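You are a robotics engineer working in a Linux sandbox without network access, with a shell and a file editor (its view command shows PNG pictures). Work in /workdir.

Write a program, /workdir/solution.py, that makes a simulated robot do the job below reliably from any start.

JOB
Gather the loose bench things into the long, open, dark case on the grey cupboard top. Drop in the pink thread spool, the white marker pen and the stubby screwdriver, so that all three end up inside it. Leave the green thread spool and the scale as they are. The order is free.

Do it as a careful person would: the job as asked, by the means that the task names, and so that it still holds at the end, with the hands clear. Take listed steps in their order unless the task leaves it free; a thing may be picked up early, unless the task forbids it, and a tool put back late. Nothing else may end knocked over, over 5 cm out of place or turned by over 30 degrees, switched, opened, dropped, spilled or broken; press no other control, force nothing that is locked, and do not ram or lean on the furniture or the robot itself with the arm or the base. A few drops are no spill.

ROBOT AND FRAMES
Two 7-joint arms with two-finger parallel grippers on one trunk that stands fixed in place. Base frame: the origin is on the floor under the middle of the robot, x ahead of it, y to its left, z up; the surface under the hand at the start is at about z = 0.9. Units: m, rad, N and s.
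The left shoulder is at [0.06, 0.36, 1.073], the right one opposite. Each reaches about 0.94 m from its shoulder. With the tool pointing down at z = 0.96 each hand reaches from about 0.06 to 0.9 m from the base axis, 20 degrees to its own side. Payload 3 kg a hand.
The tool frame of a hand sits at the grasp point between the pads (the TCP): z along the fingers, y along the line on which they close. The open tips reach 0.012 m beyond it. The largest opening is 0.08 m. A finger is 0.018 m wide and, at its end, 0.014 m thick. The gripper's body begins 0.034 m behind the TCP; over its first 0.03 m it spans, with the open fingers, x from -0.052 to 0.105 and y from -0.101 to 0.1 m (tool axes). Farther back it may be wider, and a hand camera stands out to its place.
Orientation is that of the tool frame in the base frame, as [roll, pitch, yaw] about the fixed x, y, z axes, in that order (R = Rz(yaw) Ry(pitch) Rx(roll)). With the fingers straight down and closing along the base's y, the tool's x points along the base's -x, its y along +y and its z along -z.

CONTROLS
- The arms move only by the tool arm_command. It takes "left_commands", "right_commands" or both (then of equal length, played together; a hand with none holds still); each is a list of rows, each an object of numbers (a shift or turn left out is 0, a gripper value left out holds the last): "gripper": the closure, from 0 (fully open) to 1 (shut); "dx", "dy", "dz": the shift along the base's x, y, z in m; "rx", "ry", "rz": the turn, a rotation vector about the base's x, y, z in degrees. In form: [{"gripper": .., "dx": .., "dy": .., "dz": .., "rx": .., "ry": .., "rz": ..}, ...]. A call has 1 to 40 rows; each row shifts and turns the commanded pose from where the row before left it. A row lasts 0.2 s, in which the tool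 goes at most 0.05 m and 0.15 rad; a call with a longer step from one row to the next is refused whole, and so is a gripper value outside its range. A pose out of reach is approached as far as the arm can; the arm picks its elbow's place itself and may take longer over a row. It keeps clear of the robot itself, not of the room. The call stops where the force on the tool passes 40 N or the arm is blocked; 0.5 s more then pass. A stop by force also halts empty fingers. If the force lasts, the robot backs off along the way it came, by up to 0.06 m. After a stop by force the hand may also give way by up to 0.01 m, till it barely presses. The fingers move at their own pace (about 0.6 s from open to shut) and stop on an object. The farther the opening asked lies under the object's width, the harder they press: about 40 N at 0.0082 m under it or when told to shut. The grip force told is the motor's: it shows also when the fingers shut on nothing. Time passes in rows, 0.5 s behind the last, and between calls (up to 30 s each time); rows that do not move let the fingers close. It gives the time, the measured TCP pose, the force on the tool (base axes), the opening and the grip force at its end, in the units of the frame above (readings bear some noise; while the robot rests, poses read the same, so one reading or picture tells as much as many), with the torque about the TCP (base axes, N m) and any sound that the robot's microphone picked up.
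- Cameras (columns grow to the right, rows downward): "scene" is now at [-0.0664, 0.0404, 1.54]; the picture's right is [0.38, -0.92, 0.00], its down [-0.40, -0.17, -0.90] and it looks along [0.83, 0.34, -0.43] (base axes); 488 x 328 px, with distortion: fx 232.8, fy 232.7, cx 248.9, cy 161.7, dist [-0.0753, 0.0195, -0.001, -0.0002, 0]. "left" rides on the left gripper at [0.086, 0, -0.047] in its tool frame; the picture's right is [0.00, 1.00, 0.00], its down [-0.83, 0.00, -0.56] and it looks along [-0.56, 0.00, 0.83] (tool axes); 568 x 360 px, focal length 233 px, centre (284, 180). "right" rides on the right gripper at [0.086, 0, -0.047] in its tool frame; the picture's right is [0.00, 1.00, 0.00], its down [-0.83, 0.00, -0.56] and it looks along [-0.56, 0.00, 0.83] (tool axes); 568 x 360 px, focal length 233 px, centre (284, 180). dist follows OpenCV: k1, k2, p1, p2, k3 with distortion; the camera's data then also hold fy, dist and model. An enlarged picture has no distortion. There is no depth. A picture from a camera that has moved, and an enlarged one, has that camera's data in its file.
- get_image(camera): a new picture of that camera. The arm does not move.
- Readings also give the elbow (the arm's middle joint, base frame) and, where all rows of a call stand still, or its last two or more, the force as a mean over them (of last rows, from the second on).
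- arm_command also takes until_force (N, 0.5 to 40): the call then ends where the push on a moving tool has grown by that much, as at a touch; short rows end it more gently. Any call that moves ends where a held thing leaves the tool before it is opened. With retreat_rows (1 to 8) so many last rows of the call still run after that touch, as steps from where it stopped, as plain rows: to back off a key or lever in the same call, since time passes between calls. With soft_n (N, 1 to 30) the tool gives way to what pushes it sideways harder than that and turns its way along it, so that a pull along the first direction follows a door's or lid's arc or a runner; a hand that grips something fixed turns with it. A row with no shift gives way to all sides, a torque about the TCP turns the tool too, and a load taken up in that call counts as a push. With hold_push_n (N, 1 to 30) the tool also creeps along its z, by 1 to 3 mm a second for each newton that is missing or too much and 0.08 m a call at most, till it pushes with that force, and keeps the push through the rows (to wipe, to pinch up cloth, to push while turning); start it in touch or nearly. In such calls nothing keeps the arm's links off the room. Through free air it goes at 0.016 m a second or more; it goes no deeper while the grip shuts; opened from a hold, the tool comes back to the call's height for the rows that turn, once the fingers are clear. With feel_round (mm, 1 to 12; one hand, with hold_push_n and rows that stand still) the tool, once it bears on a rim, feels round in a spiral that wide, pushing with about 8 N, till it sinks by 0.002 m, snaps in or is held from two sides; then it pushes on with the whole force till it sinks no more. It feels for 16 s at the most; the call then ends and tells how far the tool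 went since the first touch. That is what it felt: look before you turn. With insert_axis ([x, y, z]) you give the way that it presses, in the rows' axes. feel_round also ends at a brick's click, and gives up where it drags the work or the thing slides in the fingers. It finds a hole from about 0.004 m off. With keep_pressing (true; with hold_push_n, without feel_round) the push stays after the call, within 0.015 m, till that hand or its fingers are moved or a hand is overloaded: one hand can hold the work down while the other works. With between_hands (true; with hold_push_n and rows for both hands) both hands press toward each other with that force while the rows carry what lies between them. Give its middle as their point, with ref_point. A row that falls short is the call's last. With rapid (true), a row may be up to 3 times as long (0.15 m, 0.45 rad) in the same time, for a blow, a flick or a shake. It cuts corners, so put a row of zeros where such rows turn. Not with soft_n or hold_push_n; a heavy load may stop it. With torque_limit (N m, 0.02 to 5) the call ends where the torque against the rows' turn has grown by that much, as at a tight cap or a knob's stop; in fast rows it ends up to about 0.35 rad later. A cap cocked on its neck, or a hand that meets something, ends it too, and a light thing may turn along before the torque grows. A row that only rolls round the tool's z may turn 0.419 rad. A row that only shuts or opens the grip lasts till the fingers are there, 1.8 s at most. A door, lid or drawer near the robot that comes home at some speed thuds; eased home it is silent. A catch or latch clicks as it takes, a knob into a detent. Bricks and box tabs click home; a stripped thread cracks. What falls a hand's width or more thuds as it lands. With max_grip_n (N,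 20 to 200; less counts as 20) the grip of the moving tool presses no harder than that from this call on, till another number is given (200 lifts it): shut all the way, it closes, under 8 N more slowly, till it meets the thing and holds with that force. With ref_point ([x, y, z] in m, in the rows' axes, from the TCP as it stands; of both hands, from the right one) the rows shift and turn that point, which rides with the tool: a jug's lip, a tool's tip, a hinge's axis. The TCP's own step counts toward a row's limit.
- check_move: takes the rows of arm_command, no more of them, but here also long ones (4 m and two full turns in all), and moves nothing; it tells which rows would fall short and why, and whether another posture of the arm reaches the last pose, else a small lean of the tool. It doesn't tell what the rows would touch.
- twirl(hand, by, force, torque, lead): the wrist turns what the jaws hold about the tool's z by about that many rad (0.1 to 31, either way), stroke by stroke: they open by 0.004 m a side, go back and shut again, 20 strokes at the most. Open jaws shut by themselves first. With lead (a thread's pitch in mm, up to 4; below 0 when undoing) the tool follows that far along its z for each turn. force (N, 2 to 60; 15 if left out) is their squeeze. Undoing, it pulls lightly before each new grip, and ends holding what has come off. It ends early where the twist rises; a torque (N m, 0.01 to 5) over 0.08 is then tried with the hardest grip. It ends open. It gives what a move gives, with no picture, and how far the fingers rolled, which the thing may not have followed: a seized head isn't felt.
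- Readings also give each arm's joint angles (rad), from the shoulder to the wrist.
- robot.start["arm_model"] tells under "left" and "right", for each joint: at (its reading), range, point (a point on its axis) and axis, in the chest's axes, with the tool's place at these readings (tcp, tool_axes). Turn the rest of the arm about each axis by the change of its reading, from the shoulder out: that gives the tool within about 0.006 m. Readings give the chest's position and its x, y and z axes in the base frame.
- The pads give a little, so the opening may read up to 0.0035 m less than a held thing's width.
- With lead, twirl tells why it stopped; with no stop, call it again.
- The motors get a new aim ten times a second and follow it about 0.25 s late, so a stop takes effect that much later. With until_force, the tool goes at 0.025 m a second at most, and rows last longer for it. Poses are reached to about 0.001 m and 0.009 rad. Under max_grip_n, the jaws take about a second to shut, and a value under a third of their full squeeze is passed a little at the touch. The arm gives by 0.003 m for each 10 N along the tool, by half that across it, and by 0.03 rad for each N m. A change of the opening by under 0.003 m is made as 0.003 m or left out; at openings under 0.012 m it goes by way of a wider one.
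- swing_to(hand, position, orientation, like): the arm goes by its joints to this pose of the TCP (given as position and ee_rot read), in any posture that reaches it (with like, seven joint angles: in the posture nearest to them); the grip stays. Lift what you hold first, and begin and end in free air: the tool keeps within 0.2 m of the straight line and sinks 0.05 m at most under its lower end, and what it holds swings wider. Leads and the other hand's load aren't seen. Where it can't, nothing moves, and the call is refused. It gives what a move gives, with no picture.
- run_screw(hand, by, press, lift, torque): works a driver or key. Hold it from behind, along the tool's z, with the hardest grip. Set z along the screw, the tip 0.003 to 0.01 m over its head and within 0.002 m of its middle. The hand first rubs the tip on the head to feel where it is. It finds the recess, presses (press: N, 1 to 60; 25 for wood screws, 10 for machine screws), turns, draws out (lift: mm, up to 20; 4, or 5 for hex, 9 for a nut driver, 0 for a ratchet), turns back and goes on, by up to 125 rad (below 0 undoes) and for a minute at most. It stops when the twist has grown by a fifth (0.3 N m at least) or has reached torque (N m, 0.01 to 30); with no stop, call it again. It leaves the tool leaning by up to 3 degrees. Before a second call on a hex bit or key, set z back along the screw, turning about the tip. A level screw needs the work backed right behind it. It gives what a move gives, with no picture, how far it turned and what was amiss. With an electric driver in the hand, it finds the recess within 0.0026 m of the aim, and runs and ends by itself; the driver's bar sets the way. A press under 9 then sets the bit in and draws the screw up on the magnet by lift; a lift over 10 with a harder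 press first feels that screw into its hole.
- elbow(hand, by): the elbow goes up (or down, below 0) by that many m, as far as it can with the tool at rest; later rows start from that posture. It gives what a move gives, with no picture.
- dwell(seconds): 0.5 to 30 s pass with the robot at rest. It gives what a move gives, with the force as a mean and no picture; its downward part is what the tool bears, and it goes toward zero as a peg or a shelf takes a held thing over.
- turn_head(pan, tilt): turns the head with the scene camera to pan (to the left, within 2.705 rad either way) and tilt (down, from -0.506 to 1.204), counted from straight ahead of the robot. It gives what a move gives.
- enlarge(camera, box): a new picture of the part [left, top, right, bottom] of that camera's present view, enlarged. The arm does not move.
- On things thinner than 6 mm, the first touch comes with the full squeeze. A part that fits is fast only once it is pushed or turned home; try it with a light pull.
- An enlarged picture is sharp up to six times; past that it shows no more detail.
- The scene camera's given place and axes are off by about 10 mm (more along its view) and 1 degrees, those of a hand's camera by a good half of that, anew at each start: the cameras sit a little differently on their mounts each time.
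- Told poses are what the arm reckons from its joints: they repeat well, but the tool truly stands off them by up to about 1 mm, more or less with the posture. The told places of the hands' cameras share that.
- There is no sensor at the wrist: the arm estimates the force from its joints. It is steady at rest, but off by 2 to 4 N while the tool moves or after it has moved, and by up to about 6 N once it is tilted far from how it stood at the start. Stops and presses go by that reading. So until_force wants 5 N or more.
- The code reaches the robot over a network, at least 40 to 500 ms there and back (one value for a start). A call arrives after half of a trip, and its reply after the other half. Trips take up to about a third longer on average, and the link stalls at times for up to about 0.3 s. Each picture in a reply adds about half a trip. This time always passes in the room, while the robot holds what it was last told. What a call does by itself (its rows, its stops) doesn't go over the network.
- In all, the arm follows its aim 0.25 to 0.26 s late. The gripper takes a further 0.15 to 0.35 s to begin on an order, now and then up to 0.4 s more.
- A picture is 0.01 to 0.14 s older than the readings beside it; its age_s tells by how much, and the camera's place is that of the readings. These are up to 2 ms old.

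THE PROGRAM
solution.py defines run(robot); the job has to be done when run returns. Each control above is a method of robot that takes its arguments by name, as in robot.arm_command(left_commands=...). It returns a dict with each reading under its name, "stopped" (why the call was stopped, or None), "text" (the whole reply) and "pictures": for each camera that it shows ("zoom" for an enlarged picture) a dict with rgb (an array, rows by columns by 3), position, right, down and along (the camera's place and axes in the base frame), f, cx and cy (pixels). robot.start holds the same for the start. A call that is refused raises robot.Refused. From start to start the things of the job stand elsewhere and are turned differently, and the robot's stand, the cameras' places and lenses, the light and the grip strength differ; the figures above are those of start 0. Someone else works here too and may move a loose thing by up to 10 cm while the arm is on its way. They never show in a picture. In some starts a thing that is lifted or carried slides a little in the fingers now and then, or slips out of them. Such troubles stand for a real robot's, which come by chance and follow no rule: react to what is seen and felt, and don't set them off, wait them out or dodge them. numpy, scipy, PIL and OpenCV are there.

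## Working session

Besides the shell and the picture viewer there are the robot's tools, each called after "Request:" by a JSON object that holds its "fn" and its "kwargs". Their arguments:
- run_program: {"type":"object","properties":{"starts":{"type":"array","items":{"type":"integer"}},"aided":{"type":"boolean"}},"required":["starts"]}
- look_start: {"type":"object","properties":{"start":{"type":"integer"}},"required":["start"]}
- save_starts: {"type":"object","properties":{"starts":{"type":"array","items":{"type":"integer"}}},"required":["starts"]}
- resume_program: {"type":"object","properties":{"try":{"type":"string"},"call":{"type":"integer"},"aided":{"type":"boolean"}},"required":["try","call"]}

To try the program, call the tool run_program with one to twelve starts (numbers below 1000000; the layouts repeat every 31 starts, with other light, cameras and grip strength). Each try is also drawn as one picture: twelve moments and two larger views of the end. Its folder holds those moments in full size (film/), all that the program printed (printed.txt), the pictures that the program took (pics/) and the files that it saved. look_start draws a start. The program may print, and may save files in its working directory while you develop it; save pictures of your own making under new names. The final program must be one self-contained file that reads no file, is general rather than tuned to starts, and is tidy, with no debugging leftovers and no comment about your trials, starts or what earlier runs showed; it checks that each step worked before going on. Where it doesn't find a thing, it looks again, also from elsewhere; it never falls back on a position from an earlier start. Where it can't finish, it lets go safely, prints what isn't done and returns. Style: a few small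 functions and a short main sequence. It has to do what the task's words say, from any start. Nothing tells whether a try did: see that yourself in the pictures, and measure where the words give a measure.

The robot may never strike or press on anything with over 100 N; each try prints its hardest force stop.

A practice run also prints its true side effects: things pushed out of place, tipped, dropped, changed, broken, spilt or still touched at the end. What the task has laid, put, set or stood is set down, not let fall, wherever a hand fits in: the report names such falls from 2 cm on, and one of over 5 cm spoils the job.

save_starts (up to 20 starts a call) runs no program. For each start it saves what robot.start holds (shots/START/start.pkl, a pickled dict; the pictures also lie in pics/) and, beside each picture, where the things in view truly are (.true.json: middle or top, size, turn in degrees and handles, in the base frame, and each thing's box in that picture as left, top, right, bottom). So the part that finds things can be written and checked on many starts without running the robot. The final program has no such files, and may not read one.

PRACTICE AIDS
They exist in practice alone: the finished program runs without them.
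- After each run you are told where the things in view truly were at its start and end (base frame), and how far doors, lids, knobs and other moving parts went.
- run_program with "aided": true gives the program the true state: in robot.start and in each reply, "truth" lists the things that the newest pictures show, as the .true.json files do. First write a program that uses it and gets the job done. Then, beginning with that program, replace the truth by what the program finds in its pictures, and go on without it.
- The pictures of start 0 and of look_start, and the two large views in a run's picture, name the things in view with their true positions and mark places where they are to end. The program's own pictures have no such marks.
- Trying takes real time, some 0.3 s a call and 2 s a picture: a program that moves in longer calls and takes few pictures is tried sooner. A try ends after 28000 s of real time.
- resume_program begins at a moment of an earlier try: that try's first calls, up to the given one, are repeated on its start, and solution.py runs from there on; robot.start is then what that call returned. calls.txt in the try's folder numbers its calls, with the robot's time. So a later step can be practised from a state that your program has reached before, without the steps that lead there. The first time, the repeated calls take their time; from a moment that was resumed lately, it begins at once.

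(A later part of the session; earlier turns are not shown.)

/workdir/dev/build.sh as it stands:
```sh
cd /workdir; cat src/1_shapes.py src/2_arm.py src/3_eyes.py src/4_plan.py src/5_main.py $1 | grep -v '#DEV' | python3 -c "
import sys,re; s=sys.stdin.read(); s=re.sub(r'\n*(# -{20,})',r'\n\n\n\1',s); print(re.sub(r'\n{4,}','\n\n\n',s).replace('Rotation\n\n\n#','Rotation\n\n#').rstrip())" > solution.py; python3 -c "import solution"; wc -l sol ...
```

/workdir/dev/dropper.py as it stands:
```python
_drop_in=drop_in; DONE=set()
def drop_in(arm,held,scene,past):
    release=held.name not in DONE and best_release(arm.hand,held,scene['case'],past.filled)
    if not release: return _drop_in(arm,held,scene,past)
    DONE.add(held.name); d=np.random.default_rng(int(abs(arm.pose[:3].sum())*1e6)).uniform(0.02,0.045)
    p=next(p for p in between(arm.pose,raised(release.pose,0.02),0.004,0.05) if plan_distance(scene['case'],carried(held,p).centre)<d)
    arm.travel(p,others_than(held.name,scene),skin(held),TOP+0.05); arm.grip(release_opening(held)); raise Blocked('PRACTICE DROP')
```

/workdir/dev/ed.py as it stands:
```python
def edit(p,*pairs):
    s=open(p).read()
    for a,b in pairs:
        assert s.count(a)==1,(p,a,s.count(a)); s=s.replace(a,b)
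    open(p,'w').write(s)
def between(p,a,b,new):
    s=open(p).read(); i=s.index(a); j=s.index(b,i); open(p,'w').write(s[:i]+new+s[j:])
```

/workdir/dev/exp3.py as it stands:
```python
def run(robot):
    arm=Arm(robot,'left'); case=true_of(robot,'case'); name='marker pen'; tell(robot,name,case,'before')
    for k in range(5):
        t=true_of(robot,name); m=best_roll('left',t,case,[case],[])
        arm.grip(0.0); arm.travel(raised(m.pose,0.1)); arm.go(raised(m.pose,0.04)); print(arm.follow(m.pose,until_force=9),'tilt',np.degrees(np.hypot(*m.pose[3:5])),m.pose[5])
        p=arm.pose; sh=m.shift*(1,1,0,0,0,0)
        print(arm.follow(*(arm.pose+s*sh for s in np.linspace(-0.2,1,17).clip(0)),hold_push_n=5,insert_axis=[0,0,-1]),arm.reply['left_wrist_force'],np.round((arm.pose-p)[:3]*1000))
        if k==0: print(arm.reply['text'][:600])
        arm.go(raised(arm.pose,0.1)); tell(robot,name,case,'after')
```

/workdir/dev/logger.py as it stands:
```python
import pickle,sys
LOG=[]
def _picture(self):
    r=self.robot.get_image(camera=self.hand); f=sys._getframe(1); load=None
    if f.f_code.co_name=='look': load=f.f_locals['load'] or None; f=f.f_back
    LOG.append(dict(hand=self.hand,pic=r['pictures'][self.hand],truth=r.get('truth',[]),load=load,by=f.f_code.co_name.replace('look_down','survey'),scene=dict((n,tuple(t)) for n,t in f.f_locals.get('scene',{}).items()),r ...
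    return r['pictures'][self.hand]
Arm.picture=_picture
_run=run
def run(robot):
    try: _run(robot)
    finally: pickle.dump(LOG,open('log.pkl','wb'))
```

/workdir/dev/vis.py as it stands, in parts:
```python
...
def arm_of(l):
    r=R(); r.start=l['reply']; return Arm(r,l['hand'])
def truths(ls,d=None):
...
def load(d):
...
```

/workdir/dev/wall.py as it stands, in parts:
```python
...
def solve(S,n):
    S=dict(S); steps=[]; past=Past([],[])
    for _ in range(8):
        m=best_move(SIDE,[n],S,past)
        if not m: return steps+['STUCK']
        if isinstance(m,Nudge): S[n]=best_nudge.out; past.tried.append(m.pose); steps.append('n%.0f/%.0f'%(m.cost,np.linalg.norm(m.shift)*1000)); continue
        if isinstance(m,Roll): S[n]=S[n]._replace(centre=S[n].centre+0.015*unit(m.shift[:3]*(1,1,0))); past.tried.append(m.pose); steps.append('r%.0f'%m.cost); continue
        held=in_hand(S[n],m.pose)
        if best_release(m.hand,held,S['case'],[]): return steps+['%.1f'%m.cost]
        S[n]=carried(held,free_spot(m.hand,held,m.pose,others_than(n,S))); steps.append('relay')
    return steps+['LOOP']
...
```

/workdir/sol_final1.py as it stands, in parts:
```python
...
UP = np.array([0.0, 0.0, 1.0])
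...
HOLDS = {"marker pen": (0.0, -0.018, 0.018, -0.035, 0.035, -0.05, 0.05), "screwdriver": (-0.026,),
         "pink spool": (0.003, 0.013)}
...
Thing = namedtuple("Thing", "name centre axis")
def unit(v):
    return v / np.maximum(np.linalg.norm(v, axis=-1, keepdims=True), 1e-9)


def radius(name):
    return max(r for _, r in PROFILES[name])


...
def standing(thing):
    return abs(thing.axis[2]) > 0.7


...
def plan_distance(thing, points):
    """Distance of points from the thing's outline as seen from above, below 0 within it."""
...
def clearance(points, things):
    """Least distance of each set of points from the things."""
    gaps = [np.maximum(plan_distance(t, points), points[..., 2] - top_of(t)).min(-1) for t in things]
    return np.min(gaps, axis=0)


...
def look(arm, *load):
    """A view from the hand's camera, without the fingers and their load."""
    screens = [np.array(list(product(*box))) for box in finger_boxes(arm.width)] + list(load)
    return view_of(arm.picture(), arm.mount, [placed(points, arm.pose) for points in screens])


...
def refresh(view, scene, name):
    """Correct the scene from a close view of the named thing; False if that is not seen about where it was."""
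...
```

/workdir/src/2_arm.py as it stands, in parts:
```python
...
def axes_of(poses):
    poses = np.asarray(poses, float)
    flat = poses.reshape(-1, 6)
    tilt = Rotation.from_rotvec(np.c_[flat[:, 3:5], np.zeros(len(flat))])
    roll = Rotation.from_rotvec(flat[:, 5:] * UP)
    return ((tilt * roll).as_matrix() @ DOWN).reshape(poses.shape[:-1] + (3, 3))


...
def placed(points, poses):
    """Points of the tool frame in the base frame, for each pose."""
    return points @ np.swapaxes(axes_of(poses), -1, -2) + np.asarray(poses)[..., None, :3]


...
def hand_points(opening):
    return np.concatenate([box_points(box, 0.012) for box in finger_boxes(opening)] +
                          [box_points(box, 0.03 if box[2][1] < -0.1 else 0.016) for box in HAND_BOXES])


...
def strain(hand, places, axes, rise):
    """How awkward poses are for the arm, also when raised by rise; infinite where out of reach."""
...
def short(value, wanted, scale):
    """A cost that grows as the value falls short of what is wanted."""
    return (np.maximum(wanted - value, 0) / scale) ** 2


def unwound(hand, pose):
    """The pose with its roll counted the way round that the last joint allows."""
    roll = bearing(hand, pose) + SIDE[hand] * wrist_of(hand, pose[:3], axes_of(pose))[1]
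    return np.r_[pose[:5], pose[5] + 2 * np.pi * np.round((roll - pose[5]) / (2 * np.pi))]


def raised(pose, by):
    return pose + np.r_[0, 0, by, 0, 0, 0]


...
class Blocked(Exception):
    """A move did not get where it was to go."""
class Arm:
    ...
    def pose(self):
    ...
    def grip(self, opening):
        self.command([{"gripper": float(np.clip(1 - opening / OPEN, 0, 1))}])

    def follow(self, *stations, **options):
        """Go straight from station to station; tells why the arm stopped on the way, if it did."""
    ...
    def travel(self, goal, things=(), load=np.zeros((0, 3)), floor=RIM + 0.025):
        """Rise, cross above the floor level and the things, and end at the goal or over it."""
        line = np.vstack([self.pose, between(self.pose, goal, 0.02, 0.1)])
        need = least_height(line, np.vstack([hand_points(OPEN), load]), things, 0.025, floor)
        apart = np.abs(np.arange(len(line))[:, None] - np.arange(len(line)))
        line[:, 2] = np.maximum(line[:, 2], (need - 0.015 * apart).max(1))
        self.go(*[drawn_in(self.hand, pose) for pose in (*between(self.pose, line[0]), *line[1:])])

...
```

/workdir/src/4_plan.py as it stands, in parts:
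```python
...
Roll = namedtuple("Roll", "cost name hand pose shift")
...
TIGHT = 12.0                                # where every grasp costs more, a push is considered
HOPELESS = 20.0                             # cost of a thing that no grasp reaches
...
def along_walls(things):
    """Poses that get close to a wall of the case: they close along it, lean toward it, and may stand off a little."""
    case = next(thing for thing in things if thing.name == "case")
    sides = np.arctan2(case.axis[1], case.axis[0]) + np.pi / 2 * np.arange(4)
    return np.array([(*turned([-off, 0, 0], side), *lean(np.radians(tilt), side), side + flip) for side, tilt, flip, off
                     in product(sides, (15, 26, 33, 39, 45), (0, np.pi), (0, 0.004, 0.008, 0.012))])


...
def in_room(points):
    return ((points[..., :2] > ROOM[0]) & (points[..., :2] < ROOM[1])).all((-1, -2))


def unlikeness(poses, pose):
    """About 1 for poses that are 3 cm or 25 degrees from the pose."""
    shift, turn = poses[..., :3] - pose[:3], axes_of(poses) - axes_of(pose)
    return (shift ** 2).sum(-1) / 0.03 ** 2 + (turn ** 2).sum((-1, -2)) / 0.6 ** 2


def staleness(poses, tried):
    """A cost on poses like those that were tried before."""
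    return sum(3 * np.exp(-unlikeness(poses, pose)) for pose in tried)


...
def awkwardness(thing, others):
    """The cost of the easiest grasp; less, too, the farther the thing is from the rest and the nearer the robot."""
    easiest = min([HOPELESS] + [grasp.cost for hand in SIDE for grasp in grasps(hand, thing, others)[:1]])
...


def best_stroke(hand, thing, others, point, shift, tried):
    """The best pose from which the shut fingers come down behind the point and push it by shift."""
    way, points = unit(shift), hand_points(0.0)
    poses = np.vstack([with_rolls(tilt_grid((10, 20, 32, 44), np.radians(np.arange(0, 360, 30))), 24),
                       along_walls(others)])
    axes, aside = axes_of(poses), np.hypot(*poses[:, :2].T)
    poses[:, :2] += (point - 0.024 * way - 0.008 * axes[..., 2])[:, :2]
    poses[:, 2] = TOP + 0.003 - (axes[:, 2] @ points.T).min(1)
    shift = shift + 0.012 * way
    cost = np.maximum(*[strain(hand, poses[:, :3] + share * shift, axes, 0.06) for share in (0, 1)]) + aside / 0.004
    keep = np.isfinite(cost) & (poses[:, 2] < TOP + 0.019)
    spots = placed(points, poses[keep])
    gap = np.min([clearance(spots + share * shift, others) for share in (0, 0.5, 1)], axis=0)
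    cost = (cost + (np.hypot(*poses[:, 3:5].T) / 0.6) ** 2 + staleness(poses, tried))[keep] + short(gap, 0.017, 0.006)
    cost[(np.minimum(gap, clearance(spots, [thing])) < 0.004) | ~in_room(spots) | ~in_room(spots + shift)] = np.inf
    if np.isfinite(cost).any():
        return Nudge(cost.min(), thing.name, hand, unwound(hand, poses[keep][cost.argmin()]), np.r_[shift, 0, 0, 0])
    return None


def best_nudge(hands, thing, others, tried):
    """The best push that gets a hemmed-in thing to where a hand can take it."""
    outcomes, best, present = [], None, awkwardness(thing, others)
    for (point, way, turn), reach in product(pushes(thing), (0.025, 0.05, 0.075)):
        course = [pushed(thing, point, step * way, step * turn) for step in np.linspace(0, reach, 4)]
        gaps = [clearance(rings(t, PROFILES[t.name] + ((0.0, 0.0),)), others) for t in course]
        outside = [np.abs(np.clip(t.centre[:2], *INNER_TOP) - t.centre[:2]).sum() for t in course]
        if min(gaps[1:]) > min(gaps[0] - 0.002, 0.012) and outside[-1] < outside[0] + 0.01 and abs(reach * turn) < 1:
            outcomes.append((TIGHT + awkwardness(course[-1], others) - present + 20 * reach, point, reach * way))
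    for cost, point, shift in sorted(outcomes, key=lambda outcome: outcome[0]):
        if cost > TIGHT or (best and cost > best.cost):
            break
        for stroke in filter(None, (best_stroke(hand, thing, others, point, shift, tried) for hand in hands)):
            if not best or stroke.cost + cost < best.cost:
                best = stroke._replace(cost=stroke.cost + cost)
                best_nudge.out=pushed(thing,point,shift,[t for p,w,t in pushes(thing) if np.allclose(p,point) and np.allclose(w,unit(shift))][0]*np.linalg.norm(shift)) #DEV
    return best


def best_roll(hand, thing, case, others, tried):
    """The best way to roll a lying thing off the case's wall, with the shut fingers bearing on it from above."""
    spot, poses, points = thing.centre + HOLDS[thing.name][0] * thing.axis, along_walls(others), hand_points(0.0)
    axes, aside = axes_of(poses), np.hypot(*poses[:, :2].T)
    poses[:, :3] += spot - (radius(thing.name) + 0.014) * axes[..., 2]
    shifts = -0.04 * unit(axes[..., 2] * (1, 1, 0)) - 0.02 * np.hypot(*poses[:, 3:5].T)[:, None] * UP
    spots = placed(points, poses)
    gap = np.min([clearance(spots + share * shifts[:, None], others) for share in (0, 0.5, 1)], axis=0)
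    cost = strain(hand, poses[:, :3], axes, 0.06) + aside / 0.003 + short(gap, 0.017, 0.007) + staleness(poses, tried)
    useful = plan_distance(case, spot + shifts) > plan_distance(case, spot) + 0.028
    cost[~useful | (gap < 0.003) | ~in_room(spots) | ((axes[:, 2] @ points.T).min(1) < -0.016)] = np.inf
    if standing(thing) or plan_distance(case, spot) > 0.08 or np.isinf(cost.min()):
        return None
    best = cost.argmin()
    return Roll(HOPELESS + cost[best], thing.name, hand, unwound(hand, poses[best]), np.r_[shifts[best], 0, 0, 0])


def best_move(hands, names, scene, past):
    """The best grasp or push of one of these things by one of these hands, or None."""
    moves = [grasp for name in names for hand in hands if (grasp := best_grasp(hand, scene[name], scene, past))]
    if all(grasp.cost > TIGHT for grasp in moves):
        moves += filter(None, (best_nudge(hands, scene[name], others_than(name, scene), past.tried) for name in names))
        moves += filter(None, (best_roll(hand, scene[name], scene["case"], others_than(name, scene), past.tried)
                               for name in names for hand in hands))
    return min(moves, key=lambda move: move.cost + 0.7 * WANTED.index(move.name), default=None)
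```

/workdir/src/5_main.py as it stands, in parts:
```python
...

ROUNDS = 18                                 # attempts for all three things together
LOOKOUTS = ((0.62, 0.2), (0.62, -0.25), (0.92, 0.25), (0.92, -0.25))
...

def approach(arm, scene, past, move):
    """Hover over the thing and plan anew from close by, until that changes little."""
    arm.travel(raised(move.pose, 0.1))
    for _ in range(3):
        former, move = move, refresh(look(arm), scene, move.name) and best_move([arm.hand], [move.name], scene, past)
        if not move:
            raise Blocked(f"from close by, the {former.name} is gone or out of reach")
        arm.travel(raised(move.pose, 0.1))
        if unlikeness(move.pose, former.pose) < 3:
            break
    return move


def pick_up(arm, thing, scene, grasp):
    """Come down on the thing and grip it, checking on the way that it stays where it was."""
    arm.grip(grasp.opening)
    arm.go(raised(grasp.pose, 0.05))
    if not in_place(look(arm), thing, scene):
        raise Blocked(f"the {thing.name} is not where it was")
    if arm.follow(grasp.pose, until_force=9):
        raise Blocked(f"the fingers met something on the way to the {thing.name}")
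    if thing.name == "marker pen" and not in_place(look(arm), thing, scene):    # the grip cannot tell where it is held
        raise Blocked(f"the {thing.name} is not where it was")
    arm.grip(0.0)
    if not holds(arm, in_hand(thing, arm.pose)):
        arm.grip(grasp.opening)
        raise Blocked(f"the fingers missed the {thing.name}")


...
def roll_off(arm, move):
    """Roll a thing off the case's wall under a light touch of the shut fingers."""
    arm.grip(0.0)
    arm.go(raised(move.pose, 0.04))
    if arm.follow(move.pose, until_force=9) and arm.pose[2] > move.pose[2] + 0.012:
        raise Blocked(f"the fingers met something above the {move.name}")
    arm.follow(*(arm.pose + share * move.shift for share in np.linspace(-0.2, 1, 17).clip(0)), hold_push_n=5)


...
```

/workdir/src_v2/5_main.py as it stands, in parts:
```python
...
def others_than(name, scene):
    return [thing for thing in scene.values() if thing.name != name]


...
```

Request:
{"fn": "resume_program", "kwargs": {"try": "016_start5", "call": 92, "aided": true}}

```text
start 5: the program ran to its end; ended at 305 s after 46 calls; force stops 0; side effects: none; picture: runs/026_start5/film.png
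truly, at the start (base frame, m): thread spool middle [0.557, -0.021, 0.921], turned -143.0 degrees; black case of eyelet boxes middle [0.832, 0.113, 0.943], turned -93.0 degrees; marker pen middle [0.643, -0.078, 0.909], turned 92.0 degrees; stubby screwdriver middle [0.563, 0.182, 0.916], turned 129.0 degrees; kitchen scale tare button middle [0.584, -0.335, 0.919], slid to -0.0 (shut 0.0, open 0.002); kitchen scale middle [0.67, -0.28, 0.909], turned -90.0 degrees
truly, at the end (base frame, m): thread spool middle [0.834, 0.129, 0.918], turned 43.0 degrees; black case of eyelet boxes middle [0.833, 0.113, 0.943], turned -93.0 degrees; marker pen middle [0.756, 0.088, 0.91], turned 86.0 degrees; stubby screwdriver middle [0.85, 0.032, 0.92], turned -76.0 degrees; thread spool middle [0.86, -0.234, 0.921], turned 0.0 degrees; kitchen scale middle [0.67, -0.28, 0.909], turned -90.0 degrees
truly, parts that move: kitchen scale tare button slides from 0 (shut) to 2 (open) mm: -0 at the start, -0 to -0 on the way, -0 at the end
before marker pen along -30 dist 12 z 8 angle -0 
None tilt 44.99999999999999 -3.1939525311496233
None [2.7, 0.9, 5.5] [-38.   3.  -9.]
time: 251.4
left_position: [0.7116, 0.0892, 0.9151]
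left_ee_rot: [-3.141, -0.787, -0.054]
left_wrist_force: [2.7, 0.9, 5.5]
left_torque: [-0.05, -0.16, -0.18]
left_width: 0.0
left_grasp_force: 29.1
left_joint angles: [0.682, 0.581, -0.419, 1.848, -1.489, 0.028, -1.304]
left_elbow: [0.265, 0.2371, 1.2958]
right_position: [0.4805, -0.3402, 1.3593]
right_ee_rot: [-3.137, 0.204, -2.841]
right_wrist_force: [-1.6, 0.2, -0.9]
right_torque: [-0.02, -0.16, 0.03]
right_width: 0.0801
right_grasp_force: 0.0
right_joint angles: [0.01, -0.466, 0.009, 1.85, 0.054, 1.56, -0.278]
right_elbow: [-0.0078, -0.36, 
after marker pen along -30 dist 16 z 9 angle -0 
None tilt 44.99999999999999 -3.1939525311496233
None [4.6, 1.0, 5.4] [-38.   3. -10.]
after marker pen along -30 dist 19 z 9 angle -0 
None tilt 44.99999999999999 -3.1939525311496233
None [3.4, 2.2, 4.1] [-39.   3. -10.]
after marker pen along -30 dist 20 z 9 angle -1 
None tilt 44.99999999999999 -3.1939525311496233
None [4.9, 0.7, 6.6] [-39.   2. -10.]
after marker pen along -29 dist 23 z 10 angle -1 
None tilt 44.99999999999999 -3.1939525311496233
None [3.9, 1.4, 7.2] [-39.   3. -11.]
after marker pen along -29 dist 23 z 10 angle -1
```

```bash
cd /workdir; python3 - <<'E'
import sys; sys.path.insert(0,'dev')
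from ed import *
between('src/4_plan.py','def best_roll(','def best_move(','''def best_roll(hand, thing, scene, tried):
    """The best way to roll a lying thing off the case's wall, with the shut fingertips bearing on it from above."""
    case, others, points = scene["case"], others_than(thing.name, scene), hand_points(0.0)
    spot, poses = thing.centre + HOLDS[thing.name][0] * thing.axis, along_walls(others)
    axes, tilt, aside = axes_of(poses), np.hypot(*poses[:, 3:5].T), np.hypot(*poses[:, :2].T)
    away = -unit(axes[..., 2] * (1, 1, 0))
    poses[:, :3] += spot - (radius(thing.name) + 0.016) * axes[..., 2] - 0.005 * away
    spots, course = placed(points, poses), 0.04 * away - 0.02 * tilt[:, None] * UP
    gap = np.min([clearance(spots + share * course[:, None] - 0.004 * UP, others) for share in (0, 0.5, 1)], axis=0)
    cost = (strain(hand, poses[:, :3], axes, 0.06) + (tilt / 0.35) ** 2 + aside / 0.004 + short(gap, 0.012, 0.006)
            + staleness(poses, tried))
    useful = plan_distance(case, spot + course) > plan_distance(case, spot) + 0.028
    tips_lowest = (axes[:, 2] @ points.T).min(1) > -0.016
    cost[~(useful & tips_lowest & in_room(spots) & (gap > 0.003))] = np.inf
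    if standing(thing) or plan_distance(case, spot) > 0.08 or np.isinf(cost.min()):
        return None
    best = cost.argmin()
    return Roll(HOPELESS + cost[best], thing.name, hand, unwound(hand, poses[best]), np.r_[0.04 * away[best], 0, 0, 0])


''')
edit('src/4_plan.py',('''        moves += filter(None, (best_roll(hand, scene[name], scene["case"], others_than(name, scene), past.tried)
                               for name in names for hand in hands))
''','''        moves += filter(None, (best_roll(hand, scene[name], scene, past.tried) for name in names for hand in hands))
'''),
("(0.025, 0.05, 0.075)):","(0.025, 0.05, 0.075, 0.11, 0.15)):"),
("np.linspace(0, reach, 4)]","np.linspace(0, reach, 5)]"),
('''            outcomes.append((TIGHT + awkwardness(course[-1], others) - present + 20 * reach, point, reach * way))
''','''            effort = 20 * reach + short(-reach, -0.075, 0.03)
            outcomes.append((TIGHT + awkwardness(course[-1], others) - present + effort, point, reach * way))
'''),
("others) for share in (0, 0.5, 1)], axis=0)\n    cost = (cost","others) for share in np.linspace(0, 1, 5)], axis=0)\n    cost = (cost"))
between('src/5_main.py','def approach(','def pick_up(','''def approach(arm, scene, past, move):
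    """Hover over the thing and plan anew from close by, until that changes little."""
    arm.travel(raised(move.pose, 0.1))
    for _ in range(3):
        former, seen = move, refresh(look(arm), scene, move.name)
        if not seen and isinstance(move, Roll):         # from here, a thing may not show against the dark wall
            break
        if not (move := seen and best_move([arm.hand], [move.name], scene, past)):
            raise Blocked(f"from close by, the {former.name} is gone or out of reach")
        arm.travel(raised(move.pose, 0.1))
        if unlikeness(move.pose, former.pose) < 3:
            break
    return move


''')
edit('src/5_main.py',('''    arm.follow(*(arm.pose + share * move.shift for share in np.linspace(-0.2, 1, 17).clip(0)), hold_push_n=5)
''','''    stations = [arm.pose + share * move.shift for share in np.linspace(-0.2, 1, 17).clip(0)]
    arm.follow(*stations, hold_push_n=5, insert_axis=[0, 0, -1])
'''),("ROUNDS = 18 ","ROUNDS = 24 "))
edit('dev/exp3.py',("best_roll('left',t,case,[case],[])","best_roll('left',t,{'case':case},[])"),("        if k==0: print(arm.reply['text'][:600])\n",""),("name='marker pen';","name='marker pen' if abs(case.centre[0]-0.832)<0.01 else 'screwdriver';"),("range(5)","range(4)"),("        arm.grip(0.0)","        if not m: break\n        arm.grip(0.0)"))
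edit('dev/wall.py',("0.015*unit","0.012*unit"))
E
sh dev/build.sh "dev/cases.py dev/stage.py dev/exp3.py"; cd dev; time sh both.sh wall.py 0
```

```text
1214 solution.py
2 marker pen dist 32 angle 17 along -16 [85.7  5.6] r24 r24 r24 n-2/62 8.7
6 marker pen dist 25 angle 8 along 23 [79.7 16.2] r24 r25 n2/122 8.5
6 screwdriver dist 28 angle 4 along -22 [82.7 19.6] r21 r23 r24 r25 n2/37 n4/37 4.9
8 screwdriver dist 57 angle 86 along -42 [89.6 -1.6] STUCK
10 screwdriver dist 40 angle 24 along 137 [84.4 -8.5] r22 n5/37 n6/62 6.7
12 marker pen dist 17 angle 3 along 96 [77.5 20.4] r24 r23 n3/37 11.9
12 screwdriver dist 30 angle 27 along -15 [83.9 11.2] r22 r22 r23 n-0/37 11.8
18 marker pen dist 51 angle 36 along -62 [87.1  0.8] r23 n6/62 6.4
18 screwdriver dist 32 angle 8 along 62 [86.  13.3] r21 n4/87 n10/87 4.2
20 marker pen dist 35 angle 16 along 72 [84.2 25.1] r22 n14/162 n1/62 3.5
22 screwdriver dist 30 angle 32 along -107 [85.9 -2.1] r22 r22 16.7
24 marker pen dist 28 angle 9 along -29 [84.3 14.6] r23 r23 r22 n-6/62 4.2
26 screwdriver dist 31 angle 27 along -15 [88.3  6.8] STUCK
30 screwdriver dist 29 angle 19 along 23 [86.8 27.1] r21 r23 r24 n4/37 13.3
[(('marker pen', 'ok0'), 8), (('marker pen', 'ok1'), 2), (('marker pen', 'ok2'), 1), (('marker pen', 'ok3'), 3), (('marker pen', 'ok4'), 2), (('pink spool', 'ok0'), 15), (('pink spool', 'ok1'), 1), (('screwdriver', 'STUCK'), 2), (('screwdriver', 'ok0'), 5), (('screwdriver', 'ok1'), 3), (('screwdriver', 'ok2'), 1), (('screwdriver', 'ok3'), 2), (('screwdriver', 'ok4'), 2), (('screwdriver', 'ok6'), 1)] 91s
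1 marker pen dist 13 angle 0 along -25 [89.6 12. ] n18/162 n16/122 relay 4.8
7 pink spool dist 32 angle 24 along 26 [87.5 -0.9] STUCK
11 screwdriver dist 50 angle 43 along -17 [84.7 18.6] r21 r23 n4/62 4.2
13 screwdriver dist 36 angle 29 along -14 [87.4  8. ] r24 r26 r24 STUCK
21 marker pen dist 49 angle 37 along 7 [86.3 15.4] r23 r22 r24 11.8
21 screwdriver dist 43 angle 33 along 102 [77.1 12.8] r21 r23 n-8/62 3.5
23 screwdriver dist 30 angle 79 along 185 [71.6 15.3] r21 n1/62 6.0
25 screwdriver dist 22 angle 2 along 22 [81.8  0.7] r22 r24 r25 r26 n-2/62 6.1
29 marker pen dist 39 angle 25 along -36 [71.4 16.2] r22 r22 n-8/62 2.2
29 screwdriver dist 44 angle 47 along -10 [71.7 18.8] r21 r21 n-8/62 3.2
[(('marker pen', 'ok0'), 9), (('marker pen', 'ok1'), 3), (('marker pen', 'ok3'), 3), (('pink spool', 'STUCK'), 1), (('pink spool', 'ok0'), 14), (('screwdriver', 'STUCK'), 1), (('screwdriver', 'ok0'), 6), (('screwdriver', 'ok1'), 3), (('screwdriver', 'ok2'), 1), (('screwdriver', 'ok3'), 3), (('screwdriver', 'ok5'), 1)] 97s
real	1m37.881s
user	3m3.698s
sys	0m3.566s
```

Request:
{"fn": "resume_program", "kwargs": {"try": "016_start5", "call": 92, "aided": true}}

```text
start 5: the program ran to its end; ended at 291 s after 36 calls; force stops 0; side effects: none; picture: runs/027_start5/film.png
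truly, at the start (base frame, m): thread spool middle [0.557, -0.021, 0.921], turned -143.0 degrees; black case of eyelet boxes middle [0.832, 0.113, 0.943], turned -93.0 degrees; marker pen middle [0.643, -0.078, 0.909], turned 92.0 degrees; stubby screwdriver middle [0.563, 0.182, 0.916], turned 129.0 degrees; kitchen scale tare button middle [0.584, -0.335, 0.919], slid to -0.0 (shut 0.0, open 0.002); kitchen scale middle [0.67, -0.28, 0.909], turned -90.0 degrees
truly, at the end (base frame, m): thread spool middle [0.834, 0.129, 0.918], turned 43.0 degrees; black case of eyelet boxes middle [0.833, 0.113, 0.943], turned -93.0 degrees; marker pen middle [0.756, 0.088, 0.91], turned 87.0 degrees; stubby screwdriver middle [0.85, 0.032, 0.92], turned -76.0 degrees; thread spool middle [0.86, -0.234, 0.921], turned 0.0 degrees; kitchen scale middle [0.67, -0.28, 0.909], turned -90.0 degrees
truly, parts that move: kitchen scale tare button slides from 0 (shut) to 2 (open) mm: -0 at the start, -0 to -0 on the way, -0 at the end
before marker pen along -30 dist 12 z 8 angle -0 
None tilt 39.0 -3.1939525311496233
None [3.9, 2.8, 5.1] [-39.   3. -12.]
after marker pen along -30 dist 16 z 9 angle -0 
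None tilt 39.0 -3.1939525311496233
None [1.3, 1.2, 1.7] [-40.   3. -13.]
after marker pen along -30 dist 18 z 9 angle -0 
None tilt 39.0 -3.1939525311496233
None [1.2, 1.3, 5.7] [-39.   3. -13.]
after marker pen along -29 dist 20 z 9 angle -0 
None tilt 39.0 -3.1939525311496233
None [1.1, 0.8, 0.9] [-40.   3. -11.]
after marker pen along -29 dist 23 z 10 angle -0
```

Request:
{"fn": "resume_program", "kwargs": {"try": "016_start10", "call": 88, "aided": true}}

```text
start 10: the program ran to its end; ended at 352 s after 34 calls; force stops 0; side effects: none; picture: runs/028_start10/film.png
truly, at the start (base frame, m): thread spool middle [0.555, 0.051, 0.921], turned 132.0 degrees; black case of eyelet boxes middle [0.943, 0.047, 0.943], turned -93.0 degrees; marker pen middle [0.567, -0.029, 0.909], turned -163.0 degrees; stubby screwdriver middle [0.698, -0.103, 0.916], turned -25.0 degrees; kitchen scale middle [0.67, -0.28, 0.909], turned -90.0 degrees; kitchen scale tare button middle [0.584, -0.335, 0.919], slid to -0.0 (shut 0.0, open 0.002); thread spool middle [0.86, -0.229, 0.921], turned 0.0 degrees
truly, at the end (base frame, m): thread spool middle [0.555, 0.051, 0.921], turned 132.0 degrees; black case of eyelet boxes middle [0.944, 0.047, 0.943], turned -93.0 degrees; stubby screwdriver middle [0.796, 0.061, 0.914], turned -96.0 degrees; thread spool middle [0.86, -0.229, 0.921], turned 0.0 degrees; kitchen scale middle [0.67, -0.28, 0.909], turned -90.0 degrees
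truly, parts that move: kitchen scale tare button slides from 0 (shut) to 2 (open) mm: -0 at the start, -0 to -0 on the way, -0 at the end
before screwdriver along 17 dist 14 z 10 angle -171 
None tilt 26.0 -0.05235987755982996
None [1.1, 1.5, -0.7] [-40.   1. -12.]
after screwdriver along 15 dist 24 z 13 angle -166 
None tilt 26.0 -0.05235987755982996
None [1.6, 0.2, 0.8] [-41.   2. -11.]
after screwdriver along 11 dist 49 z 17 angle -172 
None tilt 14.999999999999998 -0.05235987755982996
None [0.4, 1.0, 3.5] [-39.   3. -12.]
after screwdriver along 9 dist 69 z 16 angle -176 
None tilt 14.999999999999998 -0.05235987755982996
None [0.3, 0.7, 2.2] [-41.   2.  -6.]
after screwdriver along 6 dist 96 z 14 angle 177
```

```bash
cd /workdir; cp -r src src_v6; cat > dev/tracer.py <<'E'
_bm=best_move; TRACE=[]; _print=print
def print(s):
    if 'PRACTICE' in s: TRACE.append('DROP')
    elif s.startswith('Looking'): TRACE.append('!'+('slip' if 'left the tool' in s else 'moved' if 'not where' in s else s[15:90]))
    else: _print(' '.join(TRACE)); _print(s)
_approach=approach
def approach(arm,scene,past,move):
    m=_approach(arm,scene,past,move)
    TRACE.append('%s%s:%s%.0f/d%.0f'%(type(m).__name__[0],m.name[:3],m.hand[0],m.cost,1000*plan_distance(scene['case'],scene[m.name].centre))); return m
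E
sh dev/build.sh "dev/tracer.py dev/dropper.py dev/logger.py"
```

```text
1175 solution.py
```

Request:
{"fn": "run_program", "kwargs": {"starts": [37,40,41,42,43,44,45,49,51,53,55,60], "aided": true}}

```text
start 37: the program ran to its end; ended at 908 s after 220 calls; force stops 0; side effects: thread spool on the floor; picture: runs/029_start37/film.png
truly, at the start (base frame, m): thread spool middle [0.528, 0.1, 0.921], turned -39.0 degrees; black case of eyelet boxes middle [0.868, 0.124, 0.943], turned -135.0 degrees; marker pen middle [0.65, 0.142, 0.909], turned -63.0 degrees; stubby screwdriver middle [0.668, 0.32, 0.916], turned -110.0 degrees; kitchen scale tare button middle [0.584, -0.285, 0.919], slid to -0.0 (shut 0.0, open 0.002); kitchen scale middle [0.67, -0.23, 0.909], turned -90.0 degrees
truly, at the end (base frame, m): black case of eyelet boxes middle [0.868, 0.124, 0.943], turned -135.0 degrees; marker pen middle [0.853, 0.11, 0.912], turned -112.0 degrees; stubby screwdriver middle [0.827, 0.09, 0.923], turned -5.0 degrees
truly, parts that move: kitchen scale tare button slides from 0 (shut) to 2 (open) mm: -0 at the start, -0 to -0 on the way, -0 at the end; packing cupboard door turns from 0 (shut) to 108 (open) degrees: 0 at the start, 0 to 0 on the way, 0 at the end
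Gmar:l3/d116 DROP Gpin:l2/d171 DROP Gscr:l3/d230 DROP Gmar:l3/d163 Gscr:l3/d107
Not done: not seen in the case: pink spool.

start 40: the program ran to its end; ended at 1145 s after 365 calls; force stops 0; side effects: none; picture: runs/029_start40/film.png
truly, at the start (base frame, m): thread spool middle [0.691, -0.142, 0.921], turned 166.0 degrees; black case of eyelet boxes middle [0.825, 0.158, 0.943], turned 75.0 degrees; marker pen middle [0.644, 0.042, 0.909], turned 10.0 degrees; stubby screwdriver middle [0.633, 0.211, 0.916], turned 83.0 degrees; kitchen scale tare button middle [0.634, -0.335, 0.919], slid to -0.0 (shut 0.0, open 0.002); kitchen scale middle [0.72, -0.28, 0.909], turned -90.0 degrees; thread spool middle [0.859, -0.2, 0.921], turned 0.0 degrees
truly, at the end (base frame, m): thread spool middle [0.836, 0.105, 0.918], turned 108.0 degrees; black case of eyelet boxes middle [0.826, 0.158, 0.943], turned 75.0 degrees; marker pen middle [0.849, 0.189, 0.913], turned -102.0 degrees; stubby screwdriver middle [0.801, 0.173, 0.913], turned 71.0 degrees
truly, parts that move: kitchen scale tare button slides from 0 (shut) to 2 (open) mm: -0 at the start, -0 to -0 on the way, -0 at the end; packing cupboard door turns from 0 (shut) to 108 (open) degrees: 0 at the start, 0 to 0 on the way, 0 at the end
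Gmar:l2/d94 DROP Gscr:l3/d148 DROP Gpin:l3/d171 DROP Gpin:r3/d74 Gmar:l13/d52 Rscr:l21/d19 Nscr:l3/d48 Rscr:l21/d38 Rscr:r21/d56 Rscr:r23/d33 Rscr:l23/d57 Rscr:r25/d32 Rscr:l26/d57 Rscr:r27/d57 Nscr:l-5/d61 Gscr:l8/d27
All three things are in the case.

start 41: the program ran to its end; ended at 857 s after 249 calls; force stops 0; side effects: none; picture: runs/029_start41/film.png
truly, at the start (base frame, m): thread spool middle [0.555, 0.051, 0.921], turned 132.0 degrees; black case of eyelet boxes middle [0.943, 0.047, 0.943], turned -93.0 degrees; marker pen middle [0.567, -0.029, 0.909], turned -163.0 degrees; stubby screwdriver middle [0.698, -0.103, 0.916], turned -25.0 degrees; kitchen scale tare button middle [0.584, -0.335, 0.919], slid to -0.0 (shut 0.0, open 0.002); kitchen scale middle [0.67, -0.28, 0.909], turned -90.0 degrees; thread spool middle [0.86, -0.229, 0.921], turned 0.0 degrees
truly, at the end (base frame, m): thread spool middle [0.973, 0.142, 0.918], turned 5.0 degrees; black case of eyelet boxes middle [0.944, 0.047, 0.943], turned -93.0 degrees; marker pen middle [0.933, 0.069, 0.913], turned 86.0 degrees; stubby screwdriver middle [0.969, 0.032, 0.918], turned 95.0 degrees
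truly, parts that move: kitchen scale tare button slides from 0 (shut) to 2 (open) mm: -0 at the start, -0 to -0 on the way, -0 at the end; packing cupboard door turns from 0 (shut) to 108 (open) degrees: 0 at the start, 0 to 0 on the way, 0 at the end
Gscr:l5/d183 DROP Gpin:l4/d335 DROP Gmar:l5/d318 DROP Gpin:l12/d33 Rmar:l22/d41 Nmar:l-6/d55 Gmar:l6/d68 Nscr:l13/d42 Gscr:r16/d33
All three things are in the case.

start 42: the program ran to its end; ended at 894 s after 261 calls; force stops 0; side effects: none; picture: runs/029_start42/film.png
truly, at the start (base frame, m): thread spool middle [0.834, -0.194, 0.921], turned 92.0 degrees; black case of eyelet boxes middle [0.921, 0.113, 0.943], turned -125.0 degrees; marker pen middle [0.642, 0.251, 0.909], turned -39.0 degrees; stubby screwdriver middle [0.609, -0.079, 0.916], turned 112.0 degrees; kitchen scale middle [0.67, -0.28, 0.909], turned -90.0 degrees; kitchen scale tare button middle [0.584, -0.335, 0.919], slid to -0.0 (shut 0.0, open 0.002); thread spool middle [0.906, -0.2, 0.921], turned 0.0 degrees
truly, at the end (base frame, m): thread spool middle [0.907, 0.055, 0.918], turned 82.0 degrees; black case of eyelet boxes middle [0.925, 0.115, 0.943], turned -125.0 degrees; marker pen middle [0.872, 0.109, 0.914], turned -125.0 degrees; stubby screwdriver middle [0.95, 0.142, 0.913], turned 26.0 degrees
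truly, parts that move: kitchen scale tare button slides from 0 (shut) to 2 (open) mm: -0 at the start, -0 to -0 on the way, -0 at the end; packing cupboard door turns from 0 (shut) to 108 (open) degrees: 0 at the start, 0 to 0 on the way, 0 at the end
Gmar:l3/d256 DROP Gscr:l4/d178 DROP Gpin:r4/d151 DROP Gpin:r9/d72 Rmar:l21/d45 Nmar:l-3/d63 Gmar:l5/d78 Nscr:r-4/d27 Nscr:l-5/d64 Gscr:l5/d45
All three things are in the case.

start 43: the program ran to its end; ended at 1190 s after 352 calls; force stops 0; side effects: none; picture: runs/029_start43/film.png
truly, at the start (base frame, m): thread spool middle [0.669, -0.047, 0.921], turned -5.0 degrees; black case of eyelet boxes middle [0.891, 0.177, 0.943], turned 131.0 degrees; marker pen middle [0.559, 0.06, 0.909], turned 34.0 degrees; stubby screwdriver middle [0.631, 0.218, 0.916], turned 15.0 degrees; kitchen scale middle [0.67, -0.28, 0.909], turned -90.0 degrees; kitchen scale tare button middle [0.584, -0.335, 0.919], slid to -0.0 (shut 0.0, open 0.002); thread spool middle [0.86, -0.144, 0.921], turned 0.0 degrees
truly, at the end (base frame, m): thread spool middle [0.845, 0.27, 0.918], turned 69.0 degrees; black case of eyelet boxes middle [0.891, 0.177, 0.943], turned 131.0 degrees; marker pen middle [0.867, 0.186, 0.912], turned 130.0 degrees; stubby screwdriver middle [0.906, 0.177, 0.92], turned -83.0 degrees
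truly, parts that move: kitchen scale tare button slides from 0 (shut) to 2 (open) mm: -0 at the start, -0 to -0 on the way, -0 at the end; packing cupboard door turns from 0 (shut) to 108 (open) degrees: 0 at the start, 0 to 0 on the way, 0 at the end
Gmar:l3/d274 !moved Gmar:l3/d203 DROP Gpin:l2/d263 DROP Gpin:l2/d89 Gscr:l3/d118 DROP Gscr:l3/d110 Rmar:l25/d12 Rmar:l25/d22 Rmar:l27/d17 Rmar:l26/d26 Rmar:l29/d23 Rmar:l26/d43 Rmar:l24/d54 Nmar:l-5/d68 Gmar:l5/d76
All three things are in the case.

start 44: the program ran to its end; ended at 378 s after 140 calls; force stops 0; side effects: none; picture: runs/029_start44/film.png
truly, at the start (base frame, m): thread spool middle [0.741, -0.089, 0.921], turned 48.0 degrees; black case of eyelet boxes middle [0.958, 0.113, 0.943], turned -59.0 degrees; marker pen middle [0.528, -0.096, 0.909], turned 163.0 degrees; stubby screwdriver middle [0.635, 0.126, 0.916], turned -90.0 degrees; kitchen scale tare button middle [0.584, -0.335, 0.919], slid to -0.0 (shut 0.0, open 0.002); kitchen scale middle [0.67, -0.28, 0.909], turned -90.0 degrees
truly, at the end (base frame, m): thread spool middle [0.913, 0.242, 0.918], turned -57.0 degrees; black case of eyelet boxes middle [0.958, 0.113, 0.943], turned -59.0 degrees; marker pen middle [0.957, 0.173, 0.914], turned 112.0 degrees; stubby screwdriver middle [0.901, 0.176, 0.92], turned -67.0 degrees
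truly, parts that move: kitchen scale tare button slides from 0 (shut) to 2 (open) mm: -0 at the start, -0 to -0 on the way, -0 at the end; packing cupboard door turns from 0 (shut) to 108 (open) degrees: 0 at the start, 0 to 0 on the way, 0 at the end
Gmar:l4/d423 !slip Gmar:l4/d340 Gscr:l5/d216 DROP Gscr:l5/d226 Gpin:l5/d240 DROP Gpin:l5/d106
All three things are in the case.

start 45: the program ran to its end; ended at 2104 s after 504 calls; force stops 0; side effects: eyelet case was pushed out of place; picture: runs/029_start45/film.png
truly, at the start (base frame, m): thread spool middle [0.878, -0.195, 0.921], turned 120.0 degrees; black case of eyelet boxes middle [0.9, 0.059, 0.943], turned 85.0 degrees; marker pen middle [0.536, -0.094, 0.909], turned -128.0 degrees; stubby screwdriver middle [0.717, 0.2, 0.916], turned 93.0 degrees; kitchen scale tare button middle [0.584, -0.335, 0.919], slid to -0.0 (shut 0.0, open 0.002); kitchen scale middle [0.67, -0.28, 0.909], turned -90.0 degrees
truly, at the end (base frame, m): thread spool middle [0.744, -0.774, 0.114], turned 30.0 degrees; black case of eyelet boxes middle [0.968, 0.075, 0.943], turned 104.0 degrees; marker pen middle [0.924, 0.126, 0.914], turned -80.0 degrees; stubby screwdriver middle [0.952, 0.11, 0.92], turned -83.0 degrees
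truly, parts that move: kitchen scale tare button slides from 0 (shut) to 2 (open) mm: -0 at the start, -0 to -0 on the way, -0 at the end; packing cupboard door turns from 0 (shut) to 108 (open) degrees: 0 at the start, 0 to 0 on the way, 0 at the end
Gmar:l4/d295 DROP Gscr:l4/d139 !moved Gscr:l4/d222 DROP Gscr:l4/d109 Gpin:r4/d103 DROP Nmar:l9/d24 Nmar:r4/d18 Nmar:r6/d19 Nmar:r5/d14 Gmar:r7/d29 !the right arm cannot bring the marker pen to the case. Gmar:l5/d224 !slip Gmar:l6/d182
Not done: not seen in the case: pink spool.

start 49: the program ran to its end; ended at 945 s after 283 calls; force stops 0; side effects: none; picture: runs/029_start49/film.png
truly, at the start (base frame, m): thread spool middle [0.789, -0.008, 0.921], turned 93.0 degrees; black case of eyelet boxes middle [0.957, 0.093, 0.943], turned 104.0 degrees; marker pen middle [0.608, 0.062, 0.909], turned -119.0 degrees; stubby screwdriver middle [0.777, 0.147, 0.916], turned -28.0 degrees; kitchen scale tare button middle [0.584, -0.285, 0.919], slid to -0.0 (shut 0.0, open 0.002); kitchen scale middle [0.67, -0.23, 0.909], turned -90.0 degrees
truly, at the end (base frame, m): thread spool middle [0.947, 0.176, 0.918], turned 162.0 degrees; black case of eyelet boxes middle [0.958, 0.093, 0.943], turned 104.0 degrees; marker pen middle [0.913, 0.148, 0.912], turned 95.0 degrees; stubby screwdriver middle [0.974, 0.077, 0.92], turned -107.0 degrees
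truly, parts that move: kitchen scale tare button slides from 0 (shut) to 2 (open) mm: -0 at the start, -0 to -0 on the way, -0 at the end; packing cupboard door turns from 0 (shut) to 108 (open) degrees: 0 at the start, 0 to 0 on the way, 0 at the end
Gmar:l4/d295 DROP Gscr:l4/d110 DROP Gpin:l4/d136 DROP Nmar:l-10/d91 Gmar:l4/d164 Gpin:r17/d28 !the right arm cannot bring the pink spool to the case. Gpin:l4/d221 Rscr:l21/d25 Rscr:l21/d33 Nscr:l-5/d67 Gscr:l5/d137
All three things are in the case.

start 51: the program ran to its end; ended at 1442 s after 358 calls; force stops 0; side effects: screwdriver on the floor; picture: runs/029_start51/film.png
truly, at the start (base frame, m): thread spool middle [0.557, -0.06, 0.921], turned 133.0 degrees; black case of eyelet boxes middle [0.938, 0.19, 0.943], turned 97.0 degrees; marker pen middle [0.695, 0.226, 0.909], turned 3.0 degrees; stubby screwdriver middle [0.597, 0.333, 0.916], turned -163.0 degrees; kitchen scale tare button middle [0.634, -0.285, 0.919], slid to -0.0 (shut 0.0, open 0.002); kitchen scale middle [0.72, -0.23, 0.909], turned -90.0 degrees
truly, at the end (base frame, m): thread spool middle [0.959, 0.273, 0.925], turned 44.0 degrees; black case of eyelet boxes middle [0.938, 0.19, 0.943], turned 97.0 degrees; marker pen middle [0.948, 0.201, 0.912], turned -69.0 degrees; stubby screwdriver middle [0.549, 0.372, 0.012], turned 170.0 degrees
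truly, parts that move: kitchen scale tare button slides from 0 (shut) to 2 (open) mm: -0 at the start, -0 to -0 on the way, -0 at the end; packing cupboard door turns from 0 (shut) to 108 (open) degrees: 0 at the start, 0 to 0 on the way, 0 at the end
Gmar:l3/d188 DROP Gpin:l3/d365 DROP Gscr:l4/d267 DROP Gpin:l4/d57 Rmar:l22/d32 Rmar:l22/d51 Nmar:l-6/d58 Gmar:l5/d80
Not done: not seen in the case: screwdriver.

start 53: the program ran to its end; ended at 1564 s after 496 calls; force stops 0; side effects: none; picture: runs/029_start53/film.png
truly, at the start (base frame, m): thread spool middle [0.569, 0.175, 0.921], turned -118.0 degrees; black case of eyelet boxes middle [0.942, 0.086, 0.943], turned 90.0 degrees; marker pen middle [0.613, 0.052, 0.909], turned 104.0 degrees; stubby screwdriver middle [0.663, 0.222, 0.916], turned -121.0 degrees; kitchen scale middle [0.67, -0.28, 0.909], turned -90.0 degrees; kitchen scale tare button middle [0.584, -0.335, 0.919], slid to -0.0 (shut 0.0, open 0.002); thread spool middle [0.86, -0.154, 0.921], turned 0.0 degrees
truly, at the end (base frame, m): thread spool middle [0.939, 0.199, 0.925], turned 113.0 degrees; black case of eyelet boxes middle [0.943, 0.086, 0.943], turned 90.0 degrees; marker pen middle [0.866, 0.162, 0.91], turned -92.0 degrees; stubby screwdriver middle [0.963, 0.128, 0.92], turned -105.0 degrees
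truly, parts that move: kitchen scale tare button slides from 0 (shut) to 2 (open) mm: -0 at the start, -0 to -0 on the way, -0 at the end; packing cupboard door turns from 0 (shut) to 108 (open) degrees: 0 at the start, 0 to 0 on the way, 0 at the end
Gmar:l4/d278 DROP Gpin:l3/d306 DROP Gscr:l4/d228 DROP Gscr:l4/d128 Gpin:l5/d141 Rmar:l23/d25 Rmar:l26/d17 Rmar:l26/d25 Rmar:l29/d16 Rmar:l29/d24 Rmar:l32/d11 Rmar:l31/d20 Rmar:l34/d20 Rmar:l34/d27 Rmar:l36/d20 Rmar:l35/d22 Rmar:l37/d19 Rmar:l38/d21 Rmar:l40/d20 Rmar:l41/d22 Rmar:l42/d19 Rmar:l44/d18 Rmar:l44/d21 Rmar:l47/d19
Not done: not seen in the case: marker pen.

start 55: the program ran to its end; ended at 661 s after 206 calls; force stops 0; side effects: none; picture: runs/029_start55/film.png
truly, at the start (base frame, m): thread spool middle [0.736, 0.036, 0.921], turned 74.0 degrees; black case of eyelet boxes middle [0.928, 0.159, 0.943], turned 79.0 degrees; marker pen middle [0.67, 0.189, 0.909], turned -30.0 degrees; stubby screwdriver middle [0.534, 0.197, 0.916], turned 98.0 degrees; kitchen scale middle [0.67, -0.28, 0.909], turned -90.0 degrees; kitchen scale tare button middle [0.584, -0.335, 0.919], slid to -0.0 (shut 0.0, open 0.002); thread spool middle [0.86, -0.047, 0.921], turned 0.0 degrees
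truly, at the end (base frame, m): thread spool middle [0.898, -0.487, 0.914], turned -80.0 degrees; black case of eyelet boxes middle [0.931, 0.159, 0.943], turned 79.0 degrees; marker pen middle [0.94, 0.174, 0.913], turned -99.0 degrees; stubby screwdriver middle [0.944, 0.053, 0.913], turned -92.0 degrees
truly, parts that move: kitchen scale tare button slides from 0 (shut) to 2 (open) mm: -0 at the start, -0 to -0 on the way, -0 at the end
Gmar:l4/d208 DROP Gpin:l3/d113 DROP Gscr:l4/d342 DROP Gmar:l4/d177 Rscr:l21/d35 Nscr:l11/d63 Gscr:l4/d61
Not done: not seen in the case: pink spool.

start 60: the program ran to its end; ended at 504 s after 172 calls; force stops 0; side effects: none; picture: runs/029_start60/film.png
truly, at the start (base frame, m): thread spool middle [0.779, -0.054, 0.921], turned -171.0 degrees; black case of eyelet boxes middle [0.812, 0.172, 0.943], turned 74.0 degrees; marker pen middle [0.673, 0.198, 0.909], turned 96.0 degrees; stubby screwdriver middle [0.531, 0.258, 0.916], turned -154.0 degrees; kitchen scale tare button middle [0.584, -0.335, 0.919], slid to -0.0 (shut 0.0, open 0.002); kitchen scale middle [0.67, -0.28, 0.909], turned -90.0 degrees
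truly, at the end (base frame, m): thread spool middle [0.778, 0.05, 0.918], turned -148.0 degrees; black case of eyelet boxes middle [0.812, 0.172, 0.943], turned 74.0 degrees; marker pen middle [0.754, 0.104, 0.912], turned -107.0 degrees; stubby screwdriver middle [0.79, 0.123, 0.92], turned -122.0 degrees
truly, parts that move: kitchen scale tare button slides from 0 (shut) to 2 (open) mm: -0 at the start, -0 to -0 on the way, -0 at the end
Gscr:l3/d242 DROP Gscr:l5/d169 Gpin:r3/d73 DROP Gmar:l12/d95 !slip Gmar:l10/d99 Gpin:r12/d43
All three things are in the case.
```

```bash
cd /workdir/dev; python3 - <<'E'
from vis import *
d='/workdir/runs/029_start45'; L=pickle.load(open(d+'/log.pkl','rb')); ims=[]; last=None
yaw=lambda t:np.degrees(np.arctan2(t.axis[1],t.axis[0]))%180
for i,l in enumerate(L):
    if l['by']=='approach' and L[i+1]['by']!='approach' and i>30:
        T=truths(L[i-4:i+1]); S={n:Thing(*t) for n,t in l['scene'].items()}; a=arm_of(l)
        if 'marker pen' in T and 'marker pen' in S and 'case' in T:
            print(i,'case',T['case'].centre[:2]*100,'%.0f'%yaw(T['case']),'est',S['case'].centre[:2]*100,'%.0f'%yaw(S['case']),'pen',T['marker pen'].centre*100,'%.0f'%yaw(T['marker pen']),'est',S['marker pen'].centre[:2]*100,l['hand'],a.pose[:3]*100,np.degrees(a.pose[3:]))
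            if len(ims)<4 and L[i+1]['by']=='survey': ims.append(l['pic']['rgb'][...,::-1])
cv2.imwrite('a.png',np.vstack([np.hstack(ims[:2]),np.hstack(ims[2:])]))
E
```

```text
33 case [90.   5.9] 85 est [90.1  5.9] 85 pen [82.9  5.9 90.9] 83 est [82.5  6.1] left [ 78.   24.4 102.2] [  0.    0.2 -32.7]
39 case [90.   5.9] 85 est [90.   6.1] 85 pen [82.9  5.9 90.9] 83 est [82.1  6.1] right [ 87.7 -19.1 103.3] [  8.3 -13.8  40.1]
50 case [90.   5.9] 85 est [90.2  6. ] 85 pen [82.9  5.9 90.9] 83 est [82.4  6. ] left [ 82.6  15.3 102.7] [  -4.   -44.6 -184.8]
60 case [90.   5.9] 85 est [90.1  6. ] 85 pen [82.9 -1.3 90.9] 87 est [82.2 -1.2] right [ 81.2   8.  102.6] [ -3.8 -45.1 175.5]
70 case [90.   5.9] 85 est [90.1  6. ] 86 pen [83.  -1.5 90.9] 86 est [82.4 -1.5] right [ 82.    7.7 102.5] [ -3.6 -45.1 175.6]
80 case [90.   5.9] 85 est [90.1  6. ] 85 pen [83.  -3.9 90.9] 85 est [82.3 -3.9] right [ 82.3   5.2 102.5] [  0.  -44.1 180.1]
90 case [90.   5.9] 85 est [90.1  6. ] 85 pen [ 82.4 -11.6  90.9] 85 est [ 82.  -11.5] right [ 81.8 -15.1 102.4] [ 6.2 -0.2 86.9]
104 case [96.8  7.5] 104 est [96.8  7.5] 104 pen [68.2  8.5 91. ] 86 est [67.8  8.3] left [ 67.7   8.3 102.3] [ -0.2   0.  -93.2]
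116 case [96.8  7.5] 104 est [96.9  7.6] 104 pen [72.4  9.  91. ] 89 est [72.   8.9] left [ 72.   10.8 102.5] [  0.2   0.1 -89.9]
```

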